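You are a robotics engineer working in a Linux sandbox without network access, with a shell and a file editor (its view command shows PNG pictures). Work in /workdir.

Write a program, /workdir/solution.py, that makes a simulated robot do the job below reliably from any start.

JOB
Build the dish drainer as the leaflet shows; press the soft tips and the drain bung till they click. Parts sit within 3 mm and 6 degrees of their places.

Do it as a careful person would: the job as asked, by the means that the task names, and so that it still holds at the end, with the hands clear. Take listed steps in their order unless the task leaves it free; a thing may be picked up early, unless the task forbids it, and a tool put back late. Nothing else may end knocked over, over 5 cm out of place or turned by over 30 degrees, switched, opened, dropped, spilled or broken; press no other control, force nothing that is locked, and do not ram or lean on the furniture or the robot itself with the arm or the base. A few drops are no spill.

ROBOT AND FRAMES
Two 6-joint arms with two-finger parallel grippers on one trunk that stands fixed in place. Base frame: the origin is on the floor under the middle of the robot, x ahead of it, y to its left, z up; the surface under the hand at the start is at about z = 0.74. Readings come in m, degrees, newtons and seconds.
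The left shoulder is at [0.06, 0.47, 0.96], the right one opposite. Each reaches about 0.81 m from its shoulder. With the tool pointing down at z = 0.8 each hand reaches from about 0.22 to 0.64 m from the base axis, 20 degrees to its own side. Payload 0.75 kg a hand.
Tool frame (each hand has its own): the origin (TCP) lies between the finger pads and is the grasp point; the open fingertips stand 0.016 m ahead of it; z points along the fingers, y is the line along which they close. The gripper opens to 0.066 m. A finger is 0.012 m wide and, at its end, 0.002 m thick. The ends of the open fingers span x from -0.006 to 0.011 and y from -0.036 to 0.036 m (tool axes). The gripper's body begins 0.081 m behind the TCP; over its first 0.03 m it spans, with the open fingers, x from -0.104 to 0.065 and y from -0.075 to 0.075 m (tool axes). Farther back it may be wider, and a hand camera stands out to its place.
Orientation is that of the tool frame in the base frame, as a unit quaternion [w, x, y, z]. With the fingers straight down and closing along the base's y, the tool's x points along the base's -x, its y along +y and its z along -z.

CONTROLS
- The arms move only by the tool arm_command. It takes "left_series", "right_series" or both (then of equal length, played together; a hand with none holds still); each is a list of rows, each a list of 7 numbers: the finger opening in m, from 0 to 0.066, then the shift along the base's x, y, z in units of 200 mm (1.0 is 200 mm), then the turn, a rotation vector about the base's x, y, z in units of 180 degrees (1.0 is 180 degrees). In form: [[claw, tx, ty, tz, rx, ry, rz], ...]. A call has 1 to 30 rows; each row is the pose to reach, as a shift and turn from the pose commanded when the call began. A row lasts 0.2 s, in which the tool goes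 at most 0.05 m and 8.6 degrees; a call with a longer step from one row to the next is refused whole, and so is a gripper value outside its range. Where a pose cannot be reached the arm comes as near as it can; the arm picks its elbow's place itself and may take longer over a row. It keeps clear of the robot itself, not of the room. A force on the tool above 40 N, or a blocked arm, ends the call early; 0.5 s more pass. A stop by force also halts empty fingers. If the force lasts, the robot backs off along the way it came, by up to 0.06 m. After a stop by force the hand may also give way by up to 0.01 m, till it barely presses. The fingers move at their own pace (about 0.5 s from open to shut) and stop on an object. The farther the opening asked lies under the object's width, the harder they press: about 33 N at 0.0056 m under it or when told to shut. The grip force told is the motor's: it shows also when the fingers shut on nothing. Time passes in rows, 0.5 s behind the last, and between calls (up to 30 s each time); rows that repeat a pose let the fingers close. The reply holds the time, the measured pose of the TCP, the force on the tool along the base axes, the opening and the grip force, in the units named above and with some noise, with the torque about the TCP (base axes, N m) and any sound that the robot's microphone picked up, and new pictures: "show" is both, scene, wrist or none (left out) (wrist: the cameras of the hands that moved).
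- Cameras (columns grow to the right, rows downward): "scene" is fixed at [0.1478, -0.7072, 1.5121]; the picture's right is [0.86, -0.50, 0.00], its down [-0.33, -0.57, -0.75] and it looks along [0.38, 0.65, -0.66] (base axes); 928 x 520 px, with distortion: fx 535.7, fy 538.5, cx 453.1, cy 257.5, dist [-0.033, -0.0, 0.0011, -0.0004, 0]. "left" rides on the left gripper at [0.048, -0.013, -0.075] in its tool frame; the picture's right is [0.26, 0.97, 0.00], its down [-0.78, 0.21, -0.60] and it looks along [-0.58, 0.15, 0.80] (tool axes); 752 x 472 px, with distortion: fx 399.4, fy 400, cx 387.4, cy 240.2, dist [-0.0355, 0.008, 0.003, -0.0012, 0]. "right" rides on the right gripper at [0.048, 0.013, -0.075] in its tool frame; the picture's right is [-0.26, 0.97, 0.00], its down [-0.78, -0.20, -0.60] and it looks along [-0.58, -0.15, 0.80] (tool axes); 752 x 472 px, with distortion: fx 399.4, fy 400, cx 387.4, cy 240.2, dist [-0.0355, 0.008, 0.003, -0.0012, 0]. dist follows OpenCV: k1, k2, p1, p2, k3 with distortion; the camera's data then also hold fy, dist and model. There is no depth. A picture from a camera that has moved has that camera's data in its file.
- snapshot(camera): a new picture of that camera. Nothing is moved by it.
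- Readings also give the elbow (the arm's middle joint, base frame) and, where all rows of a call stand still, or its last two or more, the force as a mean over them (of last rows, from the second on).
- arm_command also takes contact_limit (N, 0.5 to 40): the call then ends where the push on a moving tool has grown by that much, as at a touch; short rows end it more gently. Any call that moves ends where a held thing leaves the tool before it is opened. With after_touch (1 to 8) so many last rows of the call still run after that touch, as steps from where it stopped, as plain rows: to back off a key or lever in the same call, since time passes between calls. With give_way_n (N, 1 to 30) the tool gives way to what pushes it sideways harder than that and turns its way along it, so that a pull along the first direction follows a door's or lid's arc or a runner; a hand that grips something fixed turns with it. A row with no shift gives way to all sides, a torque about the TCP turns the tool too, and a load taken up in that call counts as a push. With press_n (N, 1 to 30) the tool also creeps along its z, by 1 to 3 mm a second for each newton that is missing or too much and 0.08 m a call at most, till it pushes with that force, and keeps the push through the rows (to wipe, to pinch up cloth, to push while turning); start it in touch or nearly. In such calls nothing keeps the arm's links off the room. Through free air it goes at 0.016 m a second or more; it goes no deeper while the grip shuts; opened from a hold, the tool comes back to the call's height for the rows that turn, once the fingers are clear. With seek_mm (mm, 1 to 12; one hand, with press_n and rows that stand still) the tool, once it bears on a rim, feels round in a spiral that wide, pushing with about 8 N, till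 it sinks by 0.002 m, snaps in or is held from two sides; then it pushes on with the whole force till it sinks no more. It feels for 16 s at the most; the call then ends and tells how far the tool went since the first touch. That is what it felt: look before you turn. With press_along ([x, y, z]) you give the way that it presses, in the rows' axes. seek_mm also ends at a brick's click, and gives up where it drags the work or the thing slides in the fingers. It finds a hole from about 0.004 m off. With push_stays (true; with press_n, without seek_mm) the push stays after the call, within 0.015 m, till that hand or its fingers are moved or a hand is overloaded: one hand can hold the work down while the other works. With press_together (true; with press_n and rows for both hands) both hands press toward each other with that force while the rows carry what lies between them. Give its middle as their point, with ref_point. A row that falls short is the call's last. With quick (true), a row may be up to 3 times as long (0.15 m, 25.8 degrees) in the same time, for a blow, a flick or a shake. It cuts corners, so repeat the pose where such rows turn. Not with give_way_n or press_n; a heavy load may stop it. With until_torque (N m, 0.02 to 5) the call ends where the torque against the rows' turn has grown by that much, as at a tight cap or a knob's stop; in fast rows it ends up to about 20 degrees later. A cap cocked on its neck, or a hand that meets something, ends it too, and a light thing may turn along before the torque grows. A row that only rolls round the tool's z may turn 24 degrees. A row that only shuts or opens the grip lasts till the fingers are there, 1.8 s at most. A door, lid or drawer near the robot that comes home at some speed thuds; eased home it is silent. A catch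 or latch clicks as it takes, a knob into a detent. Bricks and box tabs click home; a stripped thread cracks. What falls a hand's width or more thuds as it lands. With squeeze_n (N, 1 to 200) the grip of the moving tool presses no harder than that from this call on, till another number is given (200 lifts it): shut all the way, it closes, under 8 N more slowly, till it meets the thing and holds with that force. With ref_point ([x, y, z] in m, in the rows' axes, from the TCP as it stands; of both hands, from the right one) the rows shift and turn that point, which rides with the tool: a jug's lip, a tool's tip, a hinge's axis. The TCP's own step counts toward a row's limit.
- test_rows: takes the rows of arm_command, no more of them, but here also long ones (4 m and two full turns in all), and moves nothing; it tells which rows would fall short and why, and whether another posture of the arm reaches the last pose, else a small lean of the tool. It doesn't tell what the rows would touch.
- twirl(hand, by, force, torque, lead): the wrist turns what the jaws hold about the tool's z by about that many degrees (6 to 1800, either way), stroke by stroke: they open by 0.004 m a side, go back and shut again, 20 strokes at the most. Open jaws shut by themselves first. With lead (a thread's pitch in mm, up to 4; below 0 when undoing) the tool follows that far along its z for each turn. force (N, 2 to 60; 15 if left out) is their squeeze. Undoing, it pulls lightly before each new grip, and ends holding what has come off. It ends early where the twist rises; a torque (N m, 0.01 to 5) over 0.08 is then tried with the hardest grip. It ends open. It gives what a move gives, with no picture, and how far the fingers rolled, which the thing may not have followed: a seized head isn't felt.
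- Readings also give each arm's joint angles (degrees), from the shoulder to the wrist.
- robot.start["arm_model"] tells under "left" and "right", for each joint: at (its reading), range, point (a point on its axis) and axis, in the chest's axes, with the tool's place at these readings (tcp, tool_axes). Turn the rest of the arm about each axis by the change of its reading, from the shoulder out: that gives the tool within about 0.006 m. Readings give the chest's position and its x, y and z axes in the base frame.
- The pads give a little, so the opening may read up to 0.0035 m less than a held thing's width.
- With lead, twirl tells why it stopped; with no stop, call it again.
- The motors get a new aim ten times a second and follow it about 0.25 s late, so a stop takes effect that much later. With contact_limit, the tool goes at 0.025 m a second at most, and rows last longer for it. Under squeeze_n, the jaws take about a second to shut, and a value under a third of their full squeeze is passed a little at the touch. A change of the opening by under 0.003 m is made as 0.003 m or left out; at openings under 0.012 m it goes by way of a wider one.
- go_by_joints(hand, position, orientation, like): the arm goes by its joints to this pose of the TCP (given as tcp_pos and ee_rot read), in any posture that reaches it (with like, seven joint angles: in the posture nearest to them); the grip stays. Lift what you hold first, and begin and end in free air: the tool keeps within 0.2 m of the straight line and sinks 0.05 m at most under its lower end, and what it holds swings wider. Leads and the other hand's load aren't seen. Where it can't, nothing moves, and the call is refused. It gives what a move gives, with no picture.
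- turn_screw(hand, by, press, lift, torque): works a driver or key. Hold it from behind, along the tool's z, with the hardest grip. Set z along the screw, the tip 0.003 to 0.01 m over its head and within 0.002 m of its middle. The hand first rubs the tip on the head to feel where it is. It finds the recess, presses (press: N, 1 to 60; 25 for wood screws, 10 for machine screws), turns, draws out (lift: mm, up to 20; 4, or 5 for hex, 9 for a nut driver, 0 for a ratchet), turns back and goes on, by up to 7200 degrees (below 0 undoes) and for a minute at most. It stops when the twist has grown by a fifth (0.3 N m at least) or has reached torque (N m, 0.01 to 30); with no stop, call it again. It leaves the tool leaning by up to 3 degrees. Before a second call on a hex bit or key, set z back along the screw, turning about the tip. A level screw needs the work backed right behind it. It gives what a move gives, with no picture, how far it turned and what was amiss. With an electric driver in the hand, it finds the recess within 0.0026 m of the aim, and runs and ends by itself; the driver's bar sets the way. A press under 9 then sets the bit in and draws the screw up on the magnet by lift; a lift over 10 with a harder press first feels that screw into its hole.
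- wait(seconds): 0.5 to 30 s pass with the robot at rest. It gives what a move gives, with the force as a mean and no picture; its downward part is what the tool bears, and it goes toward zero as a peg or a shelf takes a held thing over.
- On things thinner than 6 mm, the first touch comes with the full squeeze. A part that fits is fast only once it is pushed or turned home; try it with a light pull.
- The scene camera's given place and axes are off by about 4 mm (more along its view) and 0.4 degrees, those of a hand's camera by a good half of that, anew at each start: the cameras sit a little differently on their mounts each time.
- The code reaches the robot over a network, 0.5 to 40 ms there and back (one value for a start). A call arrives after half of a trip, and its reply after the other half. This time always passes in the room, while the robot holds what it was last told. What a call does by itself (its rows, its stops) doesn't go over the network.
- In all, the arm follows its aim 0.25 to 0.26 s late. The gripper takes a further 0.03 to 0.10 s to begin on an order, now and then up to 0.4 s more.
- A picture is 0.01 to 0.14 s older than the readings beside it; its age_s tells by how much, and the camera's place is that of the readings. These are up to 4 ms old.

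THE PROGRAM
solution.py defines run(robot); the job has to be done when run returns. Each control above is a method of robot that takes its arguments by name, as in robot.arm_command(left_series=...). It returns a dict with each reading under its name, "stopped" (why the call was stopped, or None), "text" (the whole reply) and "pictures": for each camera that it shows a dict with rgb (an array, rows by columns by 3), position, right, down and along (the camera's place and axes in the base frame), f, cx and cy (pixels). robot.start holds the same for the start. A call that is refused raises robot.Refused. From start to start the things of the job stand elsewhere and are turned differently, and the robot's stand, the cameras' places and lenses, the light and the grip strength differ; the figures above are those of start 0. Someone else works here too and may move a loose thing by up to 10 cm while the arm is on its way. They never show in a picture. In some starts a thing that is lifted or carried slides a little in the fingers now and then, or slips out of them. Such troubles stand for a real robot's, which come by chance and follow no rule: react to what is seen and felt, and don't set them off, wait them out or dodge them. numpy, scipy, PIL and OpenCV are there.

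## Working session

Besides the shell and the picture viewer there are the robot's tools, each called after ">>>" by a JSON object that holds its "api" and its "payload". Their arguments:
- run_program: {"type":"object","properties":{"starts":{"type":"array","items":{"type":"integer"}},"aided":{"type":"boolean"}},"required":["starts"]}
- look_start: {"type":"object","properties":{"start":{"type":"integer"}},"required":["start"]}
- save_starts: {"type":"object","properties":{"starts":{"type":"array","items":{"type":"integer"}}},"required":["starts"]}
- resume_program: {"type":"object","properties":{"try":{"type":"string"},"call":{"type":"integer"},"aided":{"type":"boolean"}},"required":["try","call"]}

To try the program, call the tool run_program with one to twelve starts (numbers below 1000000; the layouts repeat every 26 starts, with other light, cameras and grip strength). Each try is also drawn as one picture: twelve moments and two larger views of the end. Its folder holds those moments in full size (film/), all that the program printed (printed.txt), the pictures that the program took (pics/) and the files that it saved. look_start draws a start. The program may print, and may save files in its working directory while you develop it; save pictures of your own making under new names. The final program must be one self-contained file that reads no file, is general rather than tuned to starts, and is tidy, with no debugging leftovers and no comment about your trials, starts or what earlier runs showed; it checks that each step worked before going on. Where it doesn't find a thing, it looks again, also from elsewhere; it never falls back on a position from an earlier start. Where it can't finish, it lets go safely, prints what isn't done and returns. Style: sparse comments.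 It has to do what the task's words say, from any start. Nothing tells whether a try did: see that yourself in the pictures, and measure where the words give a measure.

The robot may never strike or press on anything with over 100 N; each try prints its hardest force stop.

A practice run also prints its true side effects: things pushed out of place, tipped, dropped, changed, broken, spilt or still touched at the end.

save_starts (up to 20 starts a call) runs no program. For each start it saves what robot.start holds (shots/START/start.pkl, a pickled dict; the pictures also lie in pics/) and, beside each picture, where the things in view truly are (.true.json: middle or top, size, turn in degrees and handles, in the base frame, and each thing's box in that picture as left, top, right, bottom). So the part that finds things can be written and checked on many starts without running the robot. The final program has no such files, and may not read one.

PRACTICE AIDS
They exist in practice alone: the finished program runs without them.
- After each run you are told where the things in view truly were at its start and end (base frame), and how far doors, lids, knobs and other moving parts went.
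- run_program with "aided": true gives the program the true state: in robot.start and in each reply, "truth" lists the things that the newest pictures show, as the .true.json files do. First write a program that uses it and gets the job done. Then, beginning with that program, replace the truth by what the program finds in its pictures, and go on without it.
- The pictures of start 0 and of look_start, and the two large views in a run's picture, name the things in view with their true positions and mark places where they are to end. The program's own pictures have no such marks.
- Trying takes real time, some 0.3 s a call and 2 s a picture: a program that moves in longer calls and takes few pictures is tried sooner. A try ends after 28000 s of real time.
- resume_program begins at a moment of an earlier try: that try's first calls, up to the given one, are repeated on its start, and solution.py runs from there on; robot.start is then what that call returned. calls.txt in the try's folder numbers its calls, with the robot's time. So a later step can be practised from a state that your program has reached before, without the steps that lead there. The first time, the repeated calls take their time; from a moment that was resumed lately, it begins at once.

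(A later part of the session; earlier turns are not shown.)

View /workdir/v/a.png

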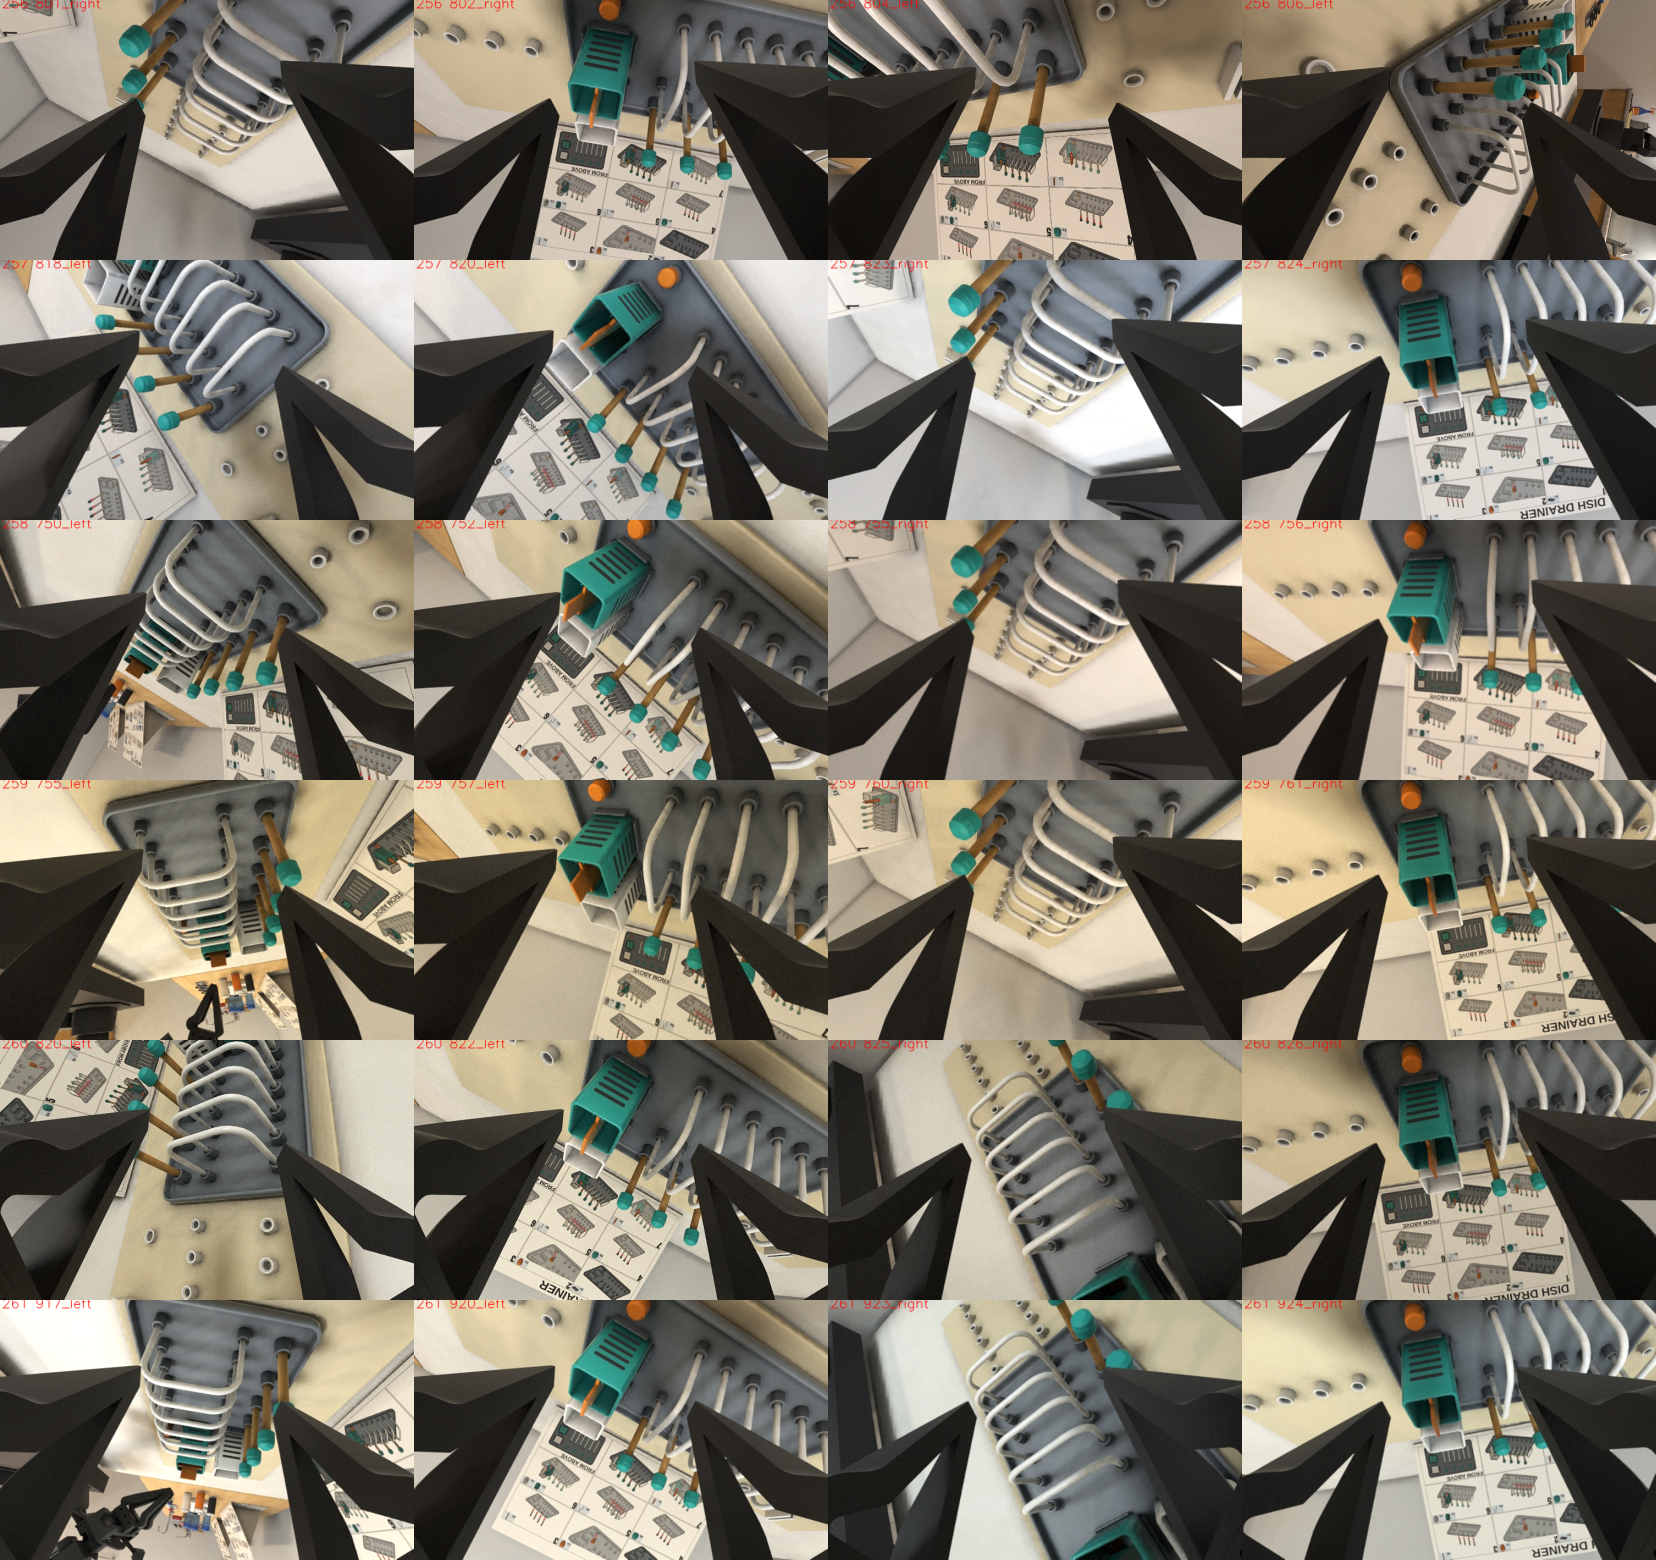

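View /workdir/v/b.png

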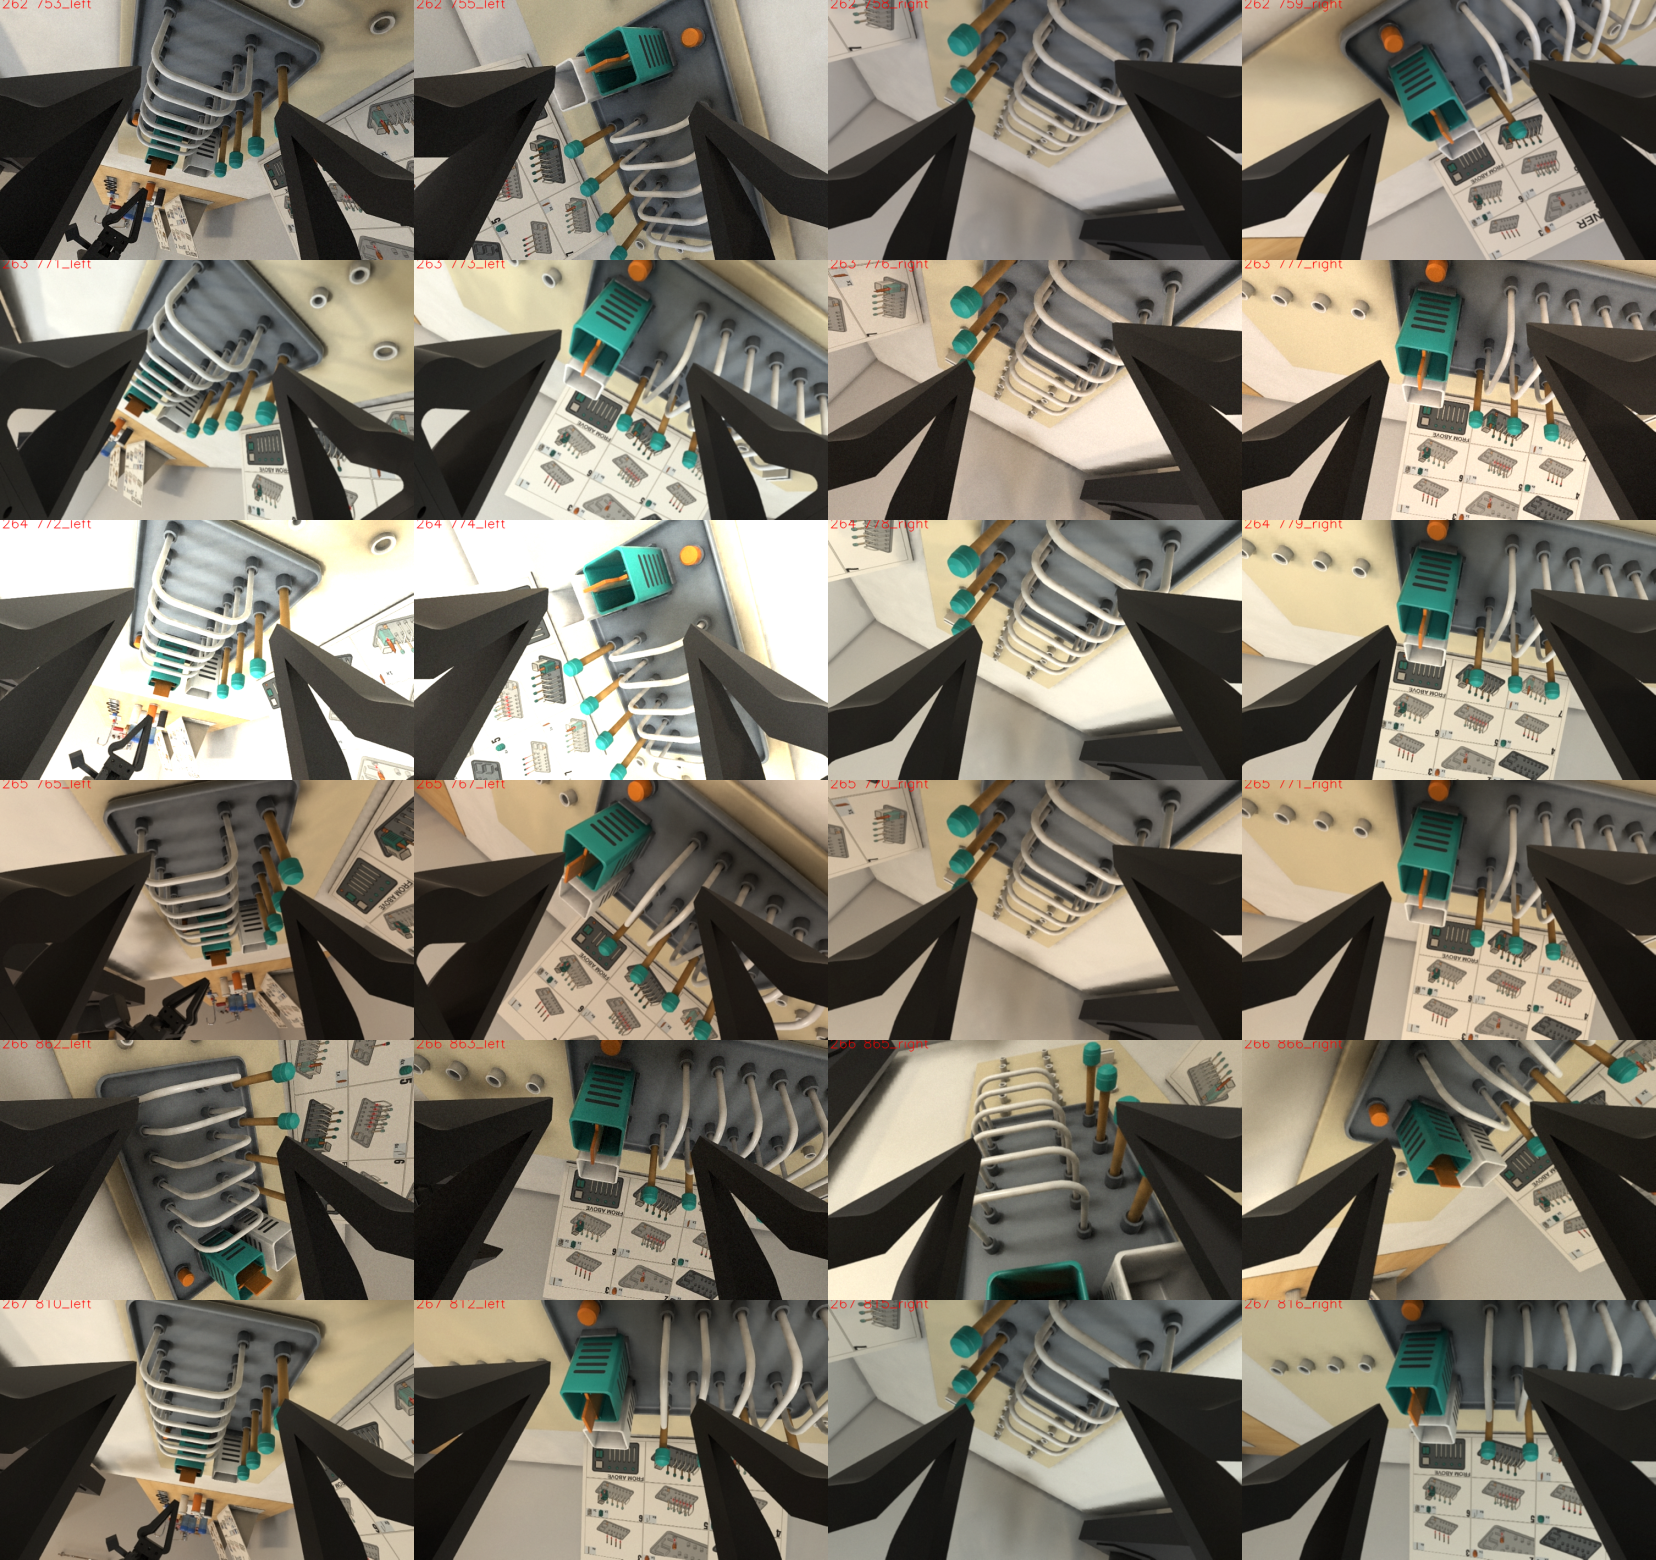

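>>> {"api": "run_program", "payload": {"starts": [268,269,270,271,272,273,274,275,276,277,278,279]}}

```text
start 268: the program ran to its end; ended at 1356 s after 726 calls; force stops 0; side effects: none; picture: runs/033_start268/film.png
truly, at the start (base frame, m): plate hoop middle [0.518, 0.368, 0.798], turned -90.0 degrees; plate hoop middle [0.518, 0.332, 0.798], turned -90.0 degrees; plate hoop middle [0.518, 0.296, 0.798], turned -90.0 degrees; plate hoop middle [0.518, 0.26, 0.798], turned -90.0 degrees; plate hoop middle [0.518, 0.224, 0.798], turned -90.0 degrees; plate hoop middle [0.518, 0.188, 0.798], turned -90.0 degrees; bamboo peg middle [0.533, -0.202, 0.802], turned 90.0 degrees; bamboo peg middle [0.533, -0.252, 0.802], turned 90.0 degrees; bamboo peg middle [0.533, -0.302, 0.802], turned 90.0 degrees; bamboo peg middle [0.533, -0.352, 0.802], turned 90.0 degrees; white cutlery cup middle [0.656, -0.196, 0.794], turned -175.0 degrees; teal cutlery cup middle [0.665, -0.384, 0.794], turned -113.0 degrees; orange cup divider middle [0.658, 0.293, 0.803], turned -90.0 degrees; soft peg tip middle [0.565, -0.318, 0.762], turned -9.0 degrees; soft peg tip middle [0.561, -0.385, 0.762], turned 84.0 degrees; soft peg tip middle [0.574, -0.264, 0.762], turned -36.0 degrees
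truly, at the end (base frame, m): plate hoop middle [0.508, -0.033, 0.804], turned -90.0 degrees; plate hoop middle [0.508, -0.001, 0.804], turned -90.0 degrees; plate hoop middle [0.507, 0.031, 0.804], turned -90.0 degrees; plate hoop middle [0.508, 0.063, 0.804], turned -90.0 degrees; plate hoop middle [0.507, 0.095, 0.804], turned -90.0 degrees; plate hoop middle [0.507, 0.127, 0.804], turned -90.0 degrees; bamboo peg middle [0.598, 0.07, 0.808], turned -97.0 degrees; bamboo peg middle [0.598, 0.018, 0.808], turned 166.0 degrees; bamboo peg middle [0.597, 0.122, 0.808], turned -68.0 degrees; bamboo peg middle [0.598, -0.034, 0.808], turned -180.0 degrees; white cutlery cup middle [0.582, -0.106, 0.8], turned 179.0 degrees; teal cutlery cup middle [0.512, -0.106, 0.8], turned -91.0 degrees; orange cup divider middle [0.512, -0.105, 0.813], turned 89.0 degrees; soft peg tip middle [0.597, 0.122, 0.855], turned 90.0 degrees; soft peg tip middle [0.598, 0.018, 0.855], turned 75.0 degrees; soft peg tip middle [0.598, -0.034, 0.855], turned -66.0 degrees
Trouble: the tip is not where it was
The dish drainer is built.

start 269: the program ran to its end; ended at 1226 s after 695 calls; force stops 0; side effects: none; picture: runs/033_start269/film.png
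truly, at the start (base frame, m): plate hoop middle [0.518, 0.368, 0.798], turned -90.0 degrees; plate hoop middle [0.518, 0.332, 0.798], turned -90.0 degrees; plate hoop middle [0.518, 0.296, 0.798], turned -90.0 degrees; plate hoop middle [0.518, 0.26, 0.798], turned -90.0 degrees; plate hoop middle [0.518, 0.224, 0.798], turned -90.0 degrees; plate hoop middle [0.518, 0.188, 0.798], turned -90.0 degrees; bamboo peg middle [0.533, -0.202, 0.802], turned 90.0 degrees; bamboo peg middle [0.533, -0.252, 0.802], turned 90.0 degrees; bamboo peg middle [0.533, -0.302, 0.802], turned 90.0 degrees; bamboo peg middle [0.533, -0.352, 0.802], turned 90.0 degrees; white cutlery cup middle [0.63, -0.319, 0.794], turned 76.0 degrees; teal cutlery cup middle [0.608, -0.43, 0.782], turned -17.0 degrees; orange cup divider middle [0.658, 0.293, 0.803], turned -90.0 degrees; soft peg tip middle [0.398, -0.123, 0.75], turned 132.0 degrees; soft peg tip middle [0.397, -0.237, 0.75], turned 3.0 degrees; soft peg tip middle [0.569, -0.308, 0.762], turned 127.0 degrees
truly, at the end (base frame, m): plate hoop middle [0.507, -0.032, 0.804], turned -90.0 degrees; plate hoop middle [0.507, -0.001, 0.804], turned -90.0 degrees; plate hoop middle [0.507, 0.031, 0.804], turned -90.0 degrees; plate hoop middle [0.506, 0.063, 0.804], turned -90.0 degrees; plate hoop middle [0.506, 0.096, 0.804], turned -90.0 degrees; plate hoop middle [0.506, 0.128, 0.804], turned -90.0 degrees; bamboo peg middle [0.596, 0.071, 0.808], turned 150.0 degrees; bamboo peg middle [0.596, 0.123, 0.808], turned -15.0 degrees; bamboo peg middle [0.597, -0.033, 0.808], turned 60.0 degrees; white cutlery cup middle [0.581, -0.106, 0.8], turned 90.0 degrees; teal cutlery cup middle [0.511, -0.105, 0.8], turned -91.0 degrees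; orange cup divider middle [0.511, -0.105, 0.813], turned 89.0 degrees; soft peg tip middle [0.596, 0.019, 0.855], turned 164.0 degrees; soft peg tip middle [0.596, 0.071, 0.855], turned 33.0 degrees; soft peg tip middle [0.597, -0.033, 0.855], turned -165.0 degrees; soft peg tip middle [0.596, 0.123, 0.855], turned 148.0 degrees
The dish drainer is built.

start 270: the program ran to its end; ended at 1259 s after 675 calls; force stops 0; side effects: none; picture: runs/033_start270/film.png
truly, at the start (base frame, m): plate hoop middle [0.518, 0.368, 0.798], turned -90.0 degrees; plate hoop middle [0.518, 0.332, 0.798], turned -90.0 degrees; plate hoop middle [0.518, 0.296, 0.798], turned -90.0 degrees; plate hoop middle [0.518, 0.26, 0.798], turned -90.0 degrees; plate hoop middle [0.518, 0.224, 0.798], turned -90.0 degrees; plate hoop middle [0.518, 0.188, 0.798], turned -90.0 degrees; bamboo peg middle [0.533, -0.202, 0.802], turned 90.0 degrees; bamboo peg middle [0.533, -0.252, 0.802], turned 90.0 degrees; bamboo peg middle [0.533, -0.302, 0.802], turned 90.0 degrees; bamboo peg middle [0.533, -0.352, 0.802], turned 90.0 degrees; white cutlery cup middle [0.614, -0.27, 0.794], turned -104.0 degrees; teal cutlery cup middle [0.611, -0.373, 0.794], turned -164.0 degrees; orange cup divider middle [0.658, 0.293, 0.803], turned -90.0 degrees; soft peg tip middle [0.432, -0.249, 0.762], turned -96.0 degrees; soft peg tip middle [0.417, -0.362, 0.762], turned 108.0 degrees; soft peg tip middle [0.495, -0.21, 0.762], turned 54.0 degrees
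truly, at the end (base frame, m): plate hoop middle [0.506, -0.032, 0.804], turned -90.0 degrees; plate hoop middle [0.506, 0.0, 0.804], turned -90.0 degrees; plate hoop middle [0.506, 0.032, 0.804], turned -90.0 degrees; plate hoop middle [0.506, 0.064, 0.804], turned -90.0 degrees; plate hoop middle [0.506, 0.096, 0.804], turned -90.0 degrees; plate hoop middle [0.506, 0.128, 0.804], turned -90.0 degrees; bamboo peg middle [0.596, 0.072, 0.808], turned 150.0 degrees; bamboo peg middle [0.596, 0.019, 0.808], turned 167.0 degrees; bamboo peg middle [0.596, 0.123, 0.808], turned -76.0 degrees; bamboo peg middle [0.597, -0.033, 0.808], turned 59.0 degrees; white cutlery cup middle [0.581, -0.104, 0.8], turned 0.0 degrees; teal cutlery cup middle [0.511, -0.105, 0.8], turned -91.0 degrees; orange cup divider middle [0.511, -0.104, 0.813], turned 89.0 degrees; soft peg tip middle [0.596, 0.072, 0.855], turned -22.0 degrees; soft peg tip middle [0.597, -0.033, 0.855], turned -86.0 degrees; soft peg tip middle [0.596, 0.019, 0.855], turned 11.0 degrees
The dish drainer is built.

start 271: the program ran to its end; ended at 1392 s after 781 calls; force stops 0; side effects: none; picture: runs/033_start271/film.png
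truly, at the start (base frame, m): plate hoop middle [0.518, 0.368, 0.798], turned -90.0 degrees; plate hoop middle [0.518, 0.332, 0.798], turned -90.0 degrees; plate hoop middle [0.518, 0.296, 0.798], turned -90.0 degrees; plate hoop middle [0.518, 0.26, 0.798], turned -90.0 degrees; plate hoop middle [0.518, 0.224, 0.798], turned -90.0 degrees; plate hoop middle [0.518, 0.188, 0.798], turned -90.0 degrees; bamboo peg middle [0.533, -0.202, 0.802], turned 90.0 degrees; bamboo peg middle [0.533, -0.252, 0.802], turned 90.0 degrees; bamboo peg middle [0.533, -0.302, 0.802], turned 90.0 degrees; bamboo peg middle [0.533, -0.352, 0.802], turned 90.0 degrees; white cutlery cup middle [0.711, -0.271, 0.794], turned -77.0 degrees; teal cutlery cup middle [0.699, -0.381, 0.794], turned -171.0 degrees; orange cup divider middle [0.658, 0.293, 0.803], turned -90.0 degrees; soft peg tip middle [0.395, -0.093, 0.75], turned -179.0 degrees; soft peg tip middle [0.415, -0.407, 0.75], turned -90.0 degrees; soft peg tip middle [0.48, -0.242, 0.762], turned 157.0 degrees
truly, at the end (base frame, m): plate hoop middle [0.507, -0.03, 0.804], turned -90.0 degrees; plate hoop middle [0.507, 0.002, 0.804], turned -90.0 degrees; plate hoop middle [0.507, 0.034, 0.804], turned -90.0 degrees; plate hoop middle [0.506, 0.066, 0.804], turned -90.0 degrees; plate hoop middle [0.507, 0.097, 0.804], turned -90.0 degrees; plate hoop middle [0.507, 0.13, 0.804], turned -90.0 degrees; bamboo peg middle [0.597, 0.073, 0.808], turned 150.0 degrees; bamboo peg middle [0.597, 0.021, 0.808], turned 166.0 degrees; bamboo peg middle [0.597, 0.125, 0.808], turned -15.0 degrees; bamboo peg middle [0.597, -0.031, 0.808], turned 166.0 degrees; white cutlery cup middle [0.58, -0.104, 0.8], turned -90.0 degrees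; teal cutlery cup middle [0.511, -0.104, 0.8], turned 91.0 degrees; orange cup divider middle [0.511, -0.104, 0.813], turned 91.0 degrees; soft peg tip middle [0.597, 0.073, 0.855], turned -47.0 degrees; soft peg tip middle [0.597, -0.031, 0.855], turned -140.0 degrees; soft peg tip middle [0.597, 0.021, 0.855], turned 121.0 degrees
The dish drainer is built.

start 272: the program ran to its end; ended at 1310 s after 727 calls; force stops 0; side effects: none; picture: runs/033_start272/film.png
truly, at the start (base frame, m): plate hoop middle [0.518, 0.368, 0.798], turned -90.0 degrees; plate hoop middle [0.518, 0.332, 0.798], turned -90.0 degrees; plate hoop middle [0.518, 0.296, 0.798], turned -90.0 degrees; plate hoop middle [0.518, 0.26, 0.798], turned -90.0 degrees; plate hoop middle [0.518, 0.224, 0.798], turned -90.0 degrees; plate hoop middle [0.518, 0.188, 0.798], turned -90.0 degrees; bamboo peg middle [0.533, -0.202, 0.802], turned 90.0 degrees; bamboo peg middle [0.533, -0.252, 0.802], turned 90.0 degrees; bamboo peg middle [0.533, -0.302, 0.802], turned 90.0 degrees; bamboo peg middle [0.533, -0.352, 0.802], turned 90.0 degrees; white cutlery cup middle [0.681, -0.201, 0.794], turned -108.0 degrees; teal cutlery cup middle [0.693, -0.105, 0.794], turned 62.0 degrees; orange cup divider middle [0.658, 0.293, 0.803], turned -90.0 degrees; soft peg tip middle [0.398, -0.141, 0.75], turned 62.0 degrees; soft peg tip middle [0.495, -0.221, 0.762], turned 152.0 degrees; soft peg tip middle [0.367, -0.248, 0.749], turned -174.0 degrees
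truly, at the end (base frame, m): plate hoop middle [0.507, -0.033, 0.804], turned -90.0 degrees; plate hoop middle [0.506, -0.001, 0.804], turned -90.0 degrees; plate hoop middle [0.506, 0.031, 0.804], turned -90.0 degrees; plate hoop middle [0.506, 0.064, 0.804], turned -90.0 degrees; plate hoop middle [0.507, 0.095, 0.804], turned -90.0 degrees; plate hoop middle [0.506, 0.127, 0.804], turned -90.0 degrees; bamboo peg middle [0.596, 0.07, 0.808], turned 151.0 degrees; bamboo peg middle [0.597, 0.018, 0.808], turned 166.0 degrees; bamboo peg middle [0.596, 0.123, 0.808], turned -15.0 degrees; bamboo peg middle [0.597, -0.033, 0.808], turned 179.0 degrees; white cutlery cup middle [0.582, -0.105, 0.8], turned 0.0 degrees; teal cutlery cup middle [0.511, -0.106, 0.8], turned 89.0 degrees; orange cup divider middle [0.512, -0.105, 0.813], turned 89.0 degrees; soft peg tip middle [0.596, 0.07, 0.855], turned 63.0 degrees; soft peg tip middle [0.597, 0.018, 0.855], turned -136.0 degrees; soft peg tip middle [0.596, 0.123, 0.855], turned -42.0 degrees
The dish drainer is built.

start 273: the program ran to its end; ended at 1157 s after 648 calls; force stops 0; side effects: none; picture: runs/033_start273/film.png
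truly, at the start (base frame, m): plate hoop middle [0.518, 0.368, 0.798], turned -90.0 degrees; plate hoop middle [0.518, 0.332, 0.798], turned -90.0 degrees; plate hoop middle [0.518, 0.296, 0.798], turned -90.0 degrees; plate hoop middle [0.518, 0.26, 0.798], turned -90.0 degrees; plate hoop middle [0.518, 0.224, 0.798], turned -90.0 degrees; plate hoop middle [0.518, 0.188, 0.798], turned -90.0 degrees; bamboo peg middle [0.533, -0.202, 0.802], turned 90.0 degrees; bamboo peg middle [0.533, -0.252, 0.802], turned 90.0 degrees; bamboo peg middle [0.533, -0.302, 0.802], turned 90.0 degrees; bamboo peg middle [0.533, -0.352, 0.802], turned 90.0 degrees; white cutlery cup middle [0.632, -0.419, 0.79], turned 168.0 degrees; teal cutlery cup middle [0.695, -0.207, 0.794], turned 96.0 degrees; orange cup divider middle [0.658, 0.293, 0.803], turned -90.0 degrees; soft peg tip middle [0.414, -0.409, 0.75], turned 22.0 degrees; soft peg tip middle [0.526, -0.418, 0.749], turned -176.0 degrees; soft peg tip middle [0.574, -0.285, 0.762], turned -148.0 degrees
truly, at the end (base frame, m): plate hoop middle [0.506, -0.032, 0.804], turned -90.0 degrees; plate hoop middle [0.506, 0.0, 0.804], turned -90.0 degrees; plate hoop middle [0.506, 0.032, 0.804], turned -90.0 degrees; plate hoop middle [0.506, 0.064, 0.804], turned -90.0 degrees; plate hoop middle [0.506, 0.096, 0.804], turned -90.0 degrees; plate hoop middle [0.506, 0.128, 0.804], turned -90.0 degrees; bamboo peg middle [0.596, 0.071, 0.808], turned 132.0 degrees; bamboo peg middle [0.596, 0.019, 0.808], turned 164.0 degrees; bamboo peg middle [0.596, 0.123, 0.808], turned -45.0 degrees; bamboo peg middle [0.597, -0.033, 0.808], turned 166.0 degrees; white cutlery cup middle [0.581, -0.105, 0.8], turned -180.0 degrees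; teal cutlery cup middle [0.511, -0.105, 0.8], turned 90.0 degrees; orange cup divider middle [0.512, -0.104, 0.813], turned 90.0 degrees; soft peg tip middle [0.596, 0.071, 0.855], turned -68.0 degrees; soft peg tip middle [0.596, 0.019, 0.855], turned -90.0 degrees; soft peg tip middle [0.597, -0.033, 0.855], turned -73.0 degrees
The dish drainer is built.

start 274: the program ran to its end; ended at 1372 s after 757 calls; force stops 0; side effects: none; picture: runs/033_start274/film.png
truly, at the start (base frame, m): plate hoop middle [0.568, 0.368, 0.798], turned -90.0 degrees; plate hoop middle [0.568, 0.332, 0.798], turned -90.0 degrees; plate hoop middle [0.568, 0.296, 0.798], turned -90.0 degrees; plate hoop middle [0.568, 0.26, 0.798], turned -90.0 degrees; plate hoop middle [0.568, 0.224, 0.798], turned -90.0 degrees; plate hoop middle [0.568, 0.188, 0.798], turned -90.0 degrees; bamboo peg middle [0.583, -0.202, 0.802], turned 90.0 degrees; bamboo peg middle [0.583, -0.252, 0.802], turned 90.0 degrees; bamboo peg middle [0.583, -0.302, 0.802], turned 90.0 degrees; bamboo peg middle [0.583, -0.352, 0.802], turned 90.0 degrees; white cutlery cup middle [0.748, -0.247, 0.794], turned -167.0 degrees; teal cutlery cup middle [0.649, -0.245, 0.794], turned 12.0 degrees; orange cup divider middle [0.708, 0.293, 0.803], turned -90.0 degrees; soft peg tip middle [0.448, -0.141, 0.75], turned -55.0 degrees; soft peg tip middle [0.518, -0.373, 0.762], turned 83.0 degrees; soft peg tip middle [0.465, -0.283, 0.762], turned 135.0 degrees
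truly, at the end (base frame, m): plate hoop middle [0.557, -0.033, 0.804], turned -90.0 degrees; plate hoop middle [0.557, -0.001, 0.804], turned -90.0 degrees; plate hoop middle [0.557, 0.031, 0.804], turned -89.0 degrees; plate hoop middle [0.556, 0.063, 0.804], turned -90.0 degrees; plate hoop middle [0.556, 0.095, 0.804], turned -90.0 degrees; plate hoop middle [0.556, 0.127, 0.804], turned -90.0 degrees; bamboo peg middle [0.646, 0.071, 0.808], turned -127.0 degrees; bamboo peg middle [0.647, 0.019, 0.808], turned 151.0 degrees; bamboo peg middle [0.646, 0.123, 0.808], turned -58.0 degrees; bamboo peg middle [0.647, -0.033, 0.808], turned 165.0 degrees; white cutlery cup middle [0.631, -0.106, 0.8], turned -180.0 degrees; teal cutlery cup middle [0.562, -0.106, 0.8], turned -91.0 degrees; orange cup divider middle [0.562, -0.106, 0.813], turned 89.0 degrees; soft peg tip middle [0.647, 0.019, 0.855], turned -30.0 degrees; soft peg tip middle [0.646, 0.071, 0.855], turned -151.0 degrees; soft peg tip middle [0.647, -0.033, 0.855], turned 64.0 degrees
The dish drainer is built.

start 275: the program ran to its end; ended at 1537 s after 826 calls; force stops 0; side effects: none; picture: runs/033_start275/film.png
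truly, at the start (base frame, m): plate hoop middle [0.518, 0.368, 0.798], turned -90.0 degrees; plate hoop middle [0.518, 0.332, 0.798], turned -90.0 degrees; plate hoop middle [0.518, 0.296, 0.798], turned -90.0 degrees; plate hoop middle [0.518, 0.26, 0.798], turned -90.0 degrees; plate hoop middle [0.518, 0.224, 0.798], turned -90.0 degrees; plate hoop middle [0.518, 0.188, 0.798], turned -90.0 degrees; bamboo peg middle [0.533, -0.202, 0.802], turned 90.0 degrees; bamboo peg middle [0.533, -0.252, 0.802], turned 90.0 degrees; bamboo peg middle [0.533, -0.302, 0.802], turned 90.0 degrees; bamboo peg middle [0.533, -0.352, 0.802], turned 90.0 degrees; white cutlery cup middle [0.611, -0.466, 0.766], turned 110.0 degrees; teal cutlery cup middle [0.676, -0.077, 0.794], turned -122.0 degrees; orange cup divider middle [0.658, 0.293, 0.803], turned -90.0 degrees; soft peg tip middle [0.495, -0.181, 0.762], turned 128.0 degrees; soft peg tip middle [0.423, -0.284, 0.762], turned 19.0 degrees; soft peg tip middle [0.477, -0.445, 0.75], turned -165.0 degrees
truly, at the end (base frame, m): plate hoop middle [0.506, -0.032, 0.804], turned -90.0 degrees; plate hoop middle [0.506, -0.002, 0.804], turned -90.0 degrees; plate hoop middle [0.506, 0.032, 0.804], turned -90.0 degrees; plate hoop middle [0.506, 0.064, 0.804], turned -90.0 degrees; plate hoop middle [0.506, 0.096, 0.804], turned -90.0 degrees; plate hoop middle [0.506, 0.128, 0.804], turned -90.0 degrees; bamboo peg middle [0.596, 0.071, 0.808], turned 138.0 degrees; bamboo peg middle [0.597, 0.019, 0.808], turned 165.0 degrees; bamboo peg middle [0.596, 0.123, 0.808], turned -58.0 degrees; bamboo peg middle [0.596, -0.033, 0.808], turned 180.0 degrees; white cutlery cup middle [0.581, -0.105, 0.8], turned -90.0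 degrees; teal cutlery cup middle [0.51, -0.105, 0.8], turned 90.0 degrees; orange cup divider middle [0.511, -0.104, 0.813], turned 90.0 degrees; soft peg tip middle [0.597, 0.019, 0.855], turned 106.0 degrees; soft peg tip middle [0.596, 0.071, 0.855], turned -51.0 degrees; soft peg tip middle [0.596, 0.123, 0.855], turned 180.0 degrees
Trouble: the left arm did not arrive
The dish drainer is built.

start 276: the program ran to its end; ended at 1341 s after 738 calls; force stops 0; side effects: none; picture: runs/033_start276/film.png
truly, at the start (base frame, m): plate hoop middle [0.518, 0.368, 0.798], turned -90.0 degrees; plate hoop middle [0.518, 0.332, 0.798], turned -90.0 degrees; plate hoop middle [0.518, 0.296, 0.798], turned -90.0 degrees; plate hoop middle [0.518, 0.26, 0.798], turned -90.0 degrees; plate hoop middle [0.518, 0.224, 0.798], turned -90.0 degrees; plate hoop middle [0.518, 0.188, 0.798], turned -90.0 degrees; bamboo peg middle [0.533, -0.202, 0.802], turned 90.0 degrees; bamboo peg middle [0.533, -0.252, 0.802], turned 90.0 degrees; bamboo peg middle [0.533, -0.302, 0.802], turned 90.0 degrees; bamboo peg middle [0.533, -0.352, 0.802], turned 90.0 degrees; white cutlery cup middle [0.65, -0.443, 0.782], turned 171.0 degrees; teal cutlery cup middle [0.689, -0.185, 0.794], turned 37.0 degrees; orange cup divider middle [0.658, 0.293, 0.803], turned -90.0 degrees; soft peg tip middle [0.412, -0.26, 0.762], turned -31.0 degrees; soft peg tip middle [0.461, -0.44, 0.751], turned 100.0 degrees; soft peg tip middle [0.361, -0.09, 0.751], turned 86.0 degrees
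truly, at the end (base frame, m): plate hoop middle [0.507, -0.032, 0.804], turned -90.0 degrees; plate hoop middle [0.507, -0.001, 0.804], turned -90.0 degrees; plate hoop middle [0.506, 0.032, 0.804], turned -90.0 degrees; plate hoop middle [0.506, 0.064, 0.804], turned -90.0 degrees; plate hoop middle [0.506, 0.096, 0.804], turned -90.0 degrees; plate hoop middle [0.506, 0.128, 0.804], turned -90.0 degrees; bamboo peg middle [0.596, 0.072, 0.808], turned 134.0 degrees; bamboo peg middle [0.597, 0.019, 0.808], turned 166.0 degrees; bamboo peg middle [0.596, 0.123, 0.808], turned -58.0 degrees; bamboo peg middle [0.596, -0.033, 0.808], turned -179.0 degrees; white cutlery cup middle [0.581, -0.104, 0.8], turned -180.0 degrees; teal cutlery cup middle [0.51, -0.104, 0.8], turned -91.0 degrees; orange cup divider middle [0.51, -0.104, 0.813], turned 89.0 degrees; soft peg tip middle [0.596, 0.072, 0.855], turned 56.0 degrees; soft peg tip middle [0.597, 0.019, 0.855], turned -164.0 degrees; soft peg tip middle [0.596, -0.033, 0.855], turned 151.0 degrees
Trouble: the tip is not where it was
The dish drainer is built.

start 277: the program ran to its end; ended at 1369 s after 733 calls; force stops 0; side effects: none; picture: runs/033_start277/film.png
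truly, at the start (base frame, m): plate hoop middle [0.518, 0.368, 0.798], turned -90.0 degrees; plate hoop middle [0.518, 0.332, 0.798], turned -90.0 degrees; plate hoop middle [0.518, 0.296, 0.798], turned -90.0 degrees; plate hoop middle [0.518, 0.26, 0.798], turned -90.0 degrees; plate hoop middle [0.518, 0.224, 0.798], turned -90.0 degrees; plate hoop middle [0.518, 0.188, 0.798], turned -90.0 degrees; bamboo peg middle [0.533, -0.202, 0.802], turned 90.0 degrees; bamboo peg middle [0.533, -0.252, 0.802], turned 90.0 degrees; bamboo peg middle [0.533, -0.302, 0.802], turned 90.0 degrees; bamboo peg middle [0.533, -0.352, 0.802], turned 90.0 degrees; white cutlery cup middle [0.597, -0.207, 0.794], turned -7.0 degrees; teal cutlery cup middle [0.677, -0.275, 0.794], turned -19.0 degrees; orange cup divider middle [0.658, 0.293, 0.803], turned -90.0 degrees; soft peg tip middle [0.412, -0.292, 0.762], turned 149.0 degrees; soft peg tip middle [0.564, -0.298, 0.762], turned -18.0 degrees; soft peg tip middle [0.398, -0.216, 0.75], turned -93.0 degrees
truly, at the end (base frame, m): plate hoop middle [0.506, -0.032, 0.804], turned -90.0 degrees; plate hoop middle [0.506, 0.0, 0.804], turned -90.0 degrees; plate hoop middle [0.506, 0.032, 0.804], turned -90.0 degrees; plate hoop middle [0.506, 0.064, 0.804], turned -90.0 degrees; plate hoop middle [0.506, 0.096, 0.804], turned -90.0 degrees; plate hoop middle [0.506, 0.128, 0.804], turned -90.0 degrees; bamboo peg middle [0.596, 0.071, 0.808], turned 149.0 degrees; bamboo peg middle [0.596, 0.019, 0.808], turned 164.0 degrees; bamboo peg middle [0.596, 0.123, 0.808], turned -90.0 degrees; bamboo peg middle [0.596, -0.033, 0.808], turned -179.0 degrees; white cutlery cup middle [0.58, -0.105, 0.8], turned 91.0 degrees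; teal cutlery cup middle [0.511, -0.104, 0.8], turned -90.0 degrees; orange cup divider middle [0.511, -0.104, 0.813], turned 91.0 degrees; soft peg tip middle [0.596, 0.123, 0.855], turned 180.0 degrees; soft peg tip middle [0.596, -0.033, 0.855], turned 42.0 degrees; soft peg tip middle [0.596, 0.071, 0.855], turned 89.0 degrees
The dish drainer is built.

start 278: the program ran to its end; ended at 1499 s after 794 calls; force stops 0; side effects: none; picture: runs/033_start278/film.png
truly, at the start (base frame, m): plate hoop middle [0.568, 0.418, 0.798], turned -90.0 degrees; plate hoop middle [0.568, 0.382, 0.798], turned -90.0 degrees; plate hoop middle [0.568, 0.346, 0.798], turned -90.0 degrees; plate hoop middle [0.568, 0.31, 0.798], turned -90.0 degrees; plate hoop middle [0.568, 0.274, 0.798], turned -90.0 degrees; plate hoop middle [0.568, 0.238, 0.798], turned -90.0 degrees; bamboo peg middle [0.583, -0.152, 0.802], turned 90.0 degrees; bamboo peg middle [0.583, -0.202, 0.802], turned 90.0 degrees; bamboo peg middle [0.583, -0.252, 0.802], turned 90.0 degrees; bamboo peg middle [0.583, -0.302, 0.802], turned 90.0 degrees; white cutlery cup middle [0.76, -0.258, 0.794], turned 5.0 degrees; teal cutlery cup middle [0.725, -0.119, 0.794], turned -9.0 degrees; orange cup divider middle [0.708, 0.343, 0.803], turned -90.0 degrees; soft peg tip middle [0.551, -0.242, 0.762], turned -159.0 degrees; soft peg tip middle [0.626, -0.254, 0.762], turned 178.0 degrees; soft peg tip middle [0.494, -0.264, 0.762], turned 14.0 degrees
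truly, at the end (base frame, m): plate hoop middle [0.556, 0.018, 0.804], turned -90.0 degrees; plate hoop middle [0.556, 0.049, 0.804], turned -90.0 degrees; plate hoop middle [0.556, 0.082, 0.804], turned -90.0 degrees; plate hoop middle [0.556, 0.114, 0.804], turned -90.0 degrees; plate hoop middle [0.556, 0.146, 0.804], turned -90.0 degrees; plate hoop middle [0.556, 0.178, 0.804], turned -90.0 degrees; bamboo peg middle [0.646, 0.121, 0.808], turned -91.0 degrees; bamboo peg middle [0.646, 0.069, 0.808], turned -134.0 degrees; bamboo peg middle [0.646, 0.173, 0.808], turned -105.0 degrees; bamboo peg middle [0.646, 0.017, 0.808], turned 60.0 degrees; white cutlery cup middle [0.63, -0.055, 0.8], turned 0.0 degrees; teal cutlery cup middle [0.561, -0.055, 0.8], turned -89.0 degrees; orange cup divider middle [0.562, -0.055, 0.813], turned 91.0 degrees; soft peg tip middle [0.646, 0.121, 0.855], turned -29.0 degrees; soft peg tip middle [0.646, 0.173, 0.855], turned -62.0 degrees; soft peg tip middle [0.646, 0.069, 0.855], turned 139.0 degrees
Trouble: the tip is not where it was
The dish drainer is built.

start 279: the program ran to its end; ended at 1439 s after 769 calls; force stops 0; side effects: none; picture: runs/033_start279/film.png
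truly, at the start (base frame, m): plate hoop middle [0.518, 0.368, 0.798], turned -90.0 degrees; plate hoop middle [0.518, 0.332, 0.798], turned -90.0 degrees; plate hoop middle [0.518, 0.296, 0.798], turned -90.0 degrees; plate hoop middle [0.518, 0.26, 0.798], turned -90.0 degrees; plate hoop middle [0.518, 0.224, 0.798], turned -90.0 degrees; plate hoop middle [0.518, 0.188, 0.798], turned -90.0 degrees; bamboo peg middle [0.533, -0.202, 0.802], turned 90.0 degrees; bamboo peg middle [0.533, -0.252, 0.802], turned 90.0 degrees; bamboo peg middle [0.533, -0.302, 0.802], turned 90.0 degrees; bamboo peg middle [0.533, -0.352, 0.802], turned 90.0 degrees; white cutlery cup middle [0.677, -0.159, 0.794], turned -123.0 degrees; teal cutlery cup middle [0.761, -0.289, 0.782], turned -100.0 degrees; orange cup divider middle [0.658, 0.293, 0.803], turned -90.0 degrees; soft peg tip middle [0.498, -0.265, 0.762], turned 45.0 degrees; soft peg tip middle [0.397, -0.061, 0.75], turned 61.0 degrees; soft peg tip middle [0.563, -0.338, 0.762], turned 53.0 degrees
truly, at the end (base frame, m): plate hoop middle [0.506, -0.034, 0.804], turned -90.0 degrees; plate hoop middle [0.506, 0.001, 0.804], turned -90.0 degrees; plate hoop middle [0.507, 0.032, 0.804], turned -90.0 degrees; plate hoop middle [0.506, 0.064, 0.804], turned -90.0 degrees; plate hoop middle [0.506, 0.096, 0.804], turned -90.0 degrees; plate hoop middle [0.506, 0.127, 0.804], turned -90.0 degrees; bamboo peg middle [0.596, 0.071, 0.808], turned 135.0 degrees; bamboo peg middle [0.597, 0.019, 0.808], turned 165.0 degrees; bamboo peg middle [0.596, 0.123, 0.808], turned -75.0 degrees; bamboo peg middle [0.597, -0.033, 0.808], turned 60.0 degrees; white cutlery cup middle [0.58, -0.105, 0.8], turned -90.0 degrees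; teal cutlery cup middle [0.511, -0.105, 0.8], turned -91.0 degrees; orange cup divider middle [0.512, -0.105, 0.813], turned 89.0 degrees; soft peg tip middle [0.596, 0.123, 0.855], turned 180.0 degrees; soft peg tip middle [0.596, 0.071, 0.855], turned -150.0 degrees; soft peg tip middle [0.597, 0.019, 0.855], turned 165.0 degrees
Trouble: the left arm was stopped: stopped in row 16 (left hand): the held thing left the tool; the commanded pose is now the measured one
Trouble: the bung cannot be taken
Trouble: the bung cannot be taken
Trouble: the bung cannot be taken
Trouble: the bung cannot be taken
Trouble: the bung cannot be taken
Trouble: the bung cannot be taken
Trouble: the tip is not where it was
The dish drainer is built.
```

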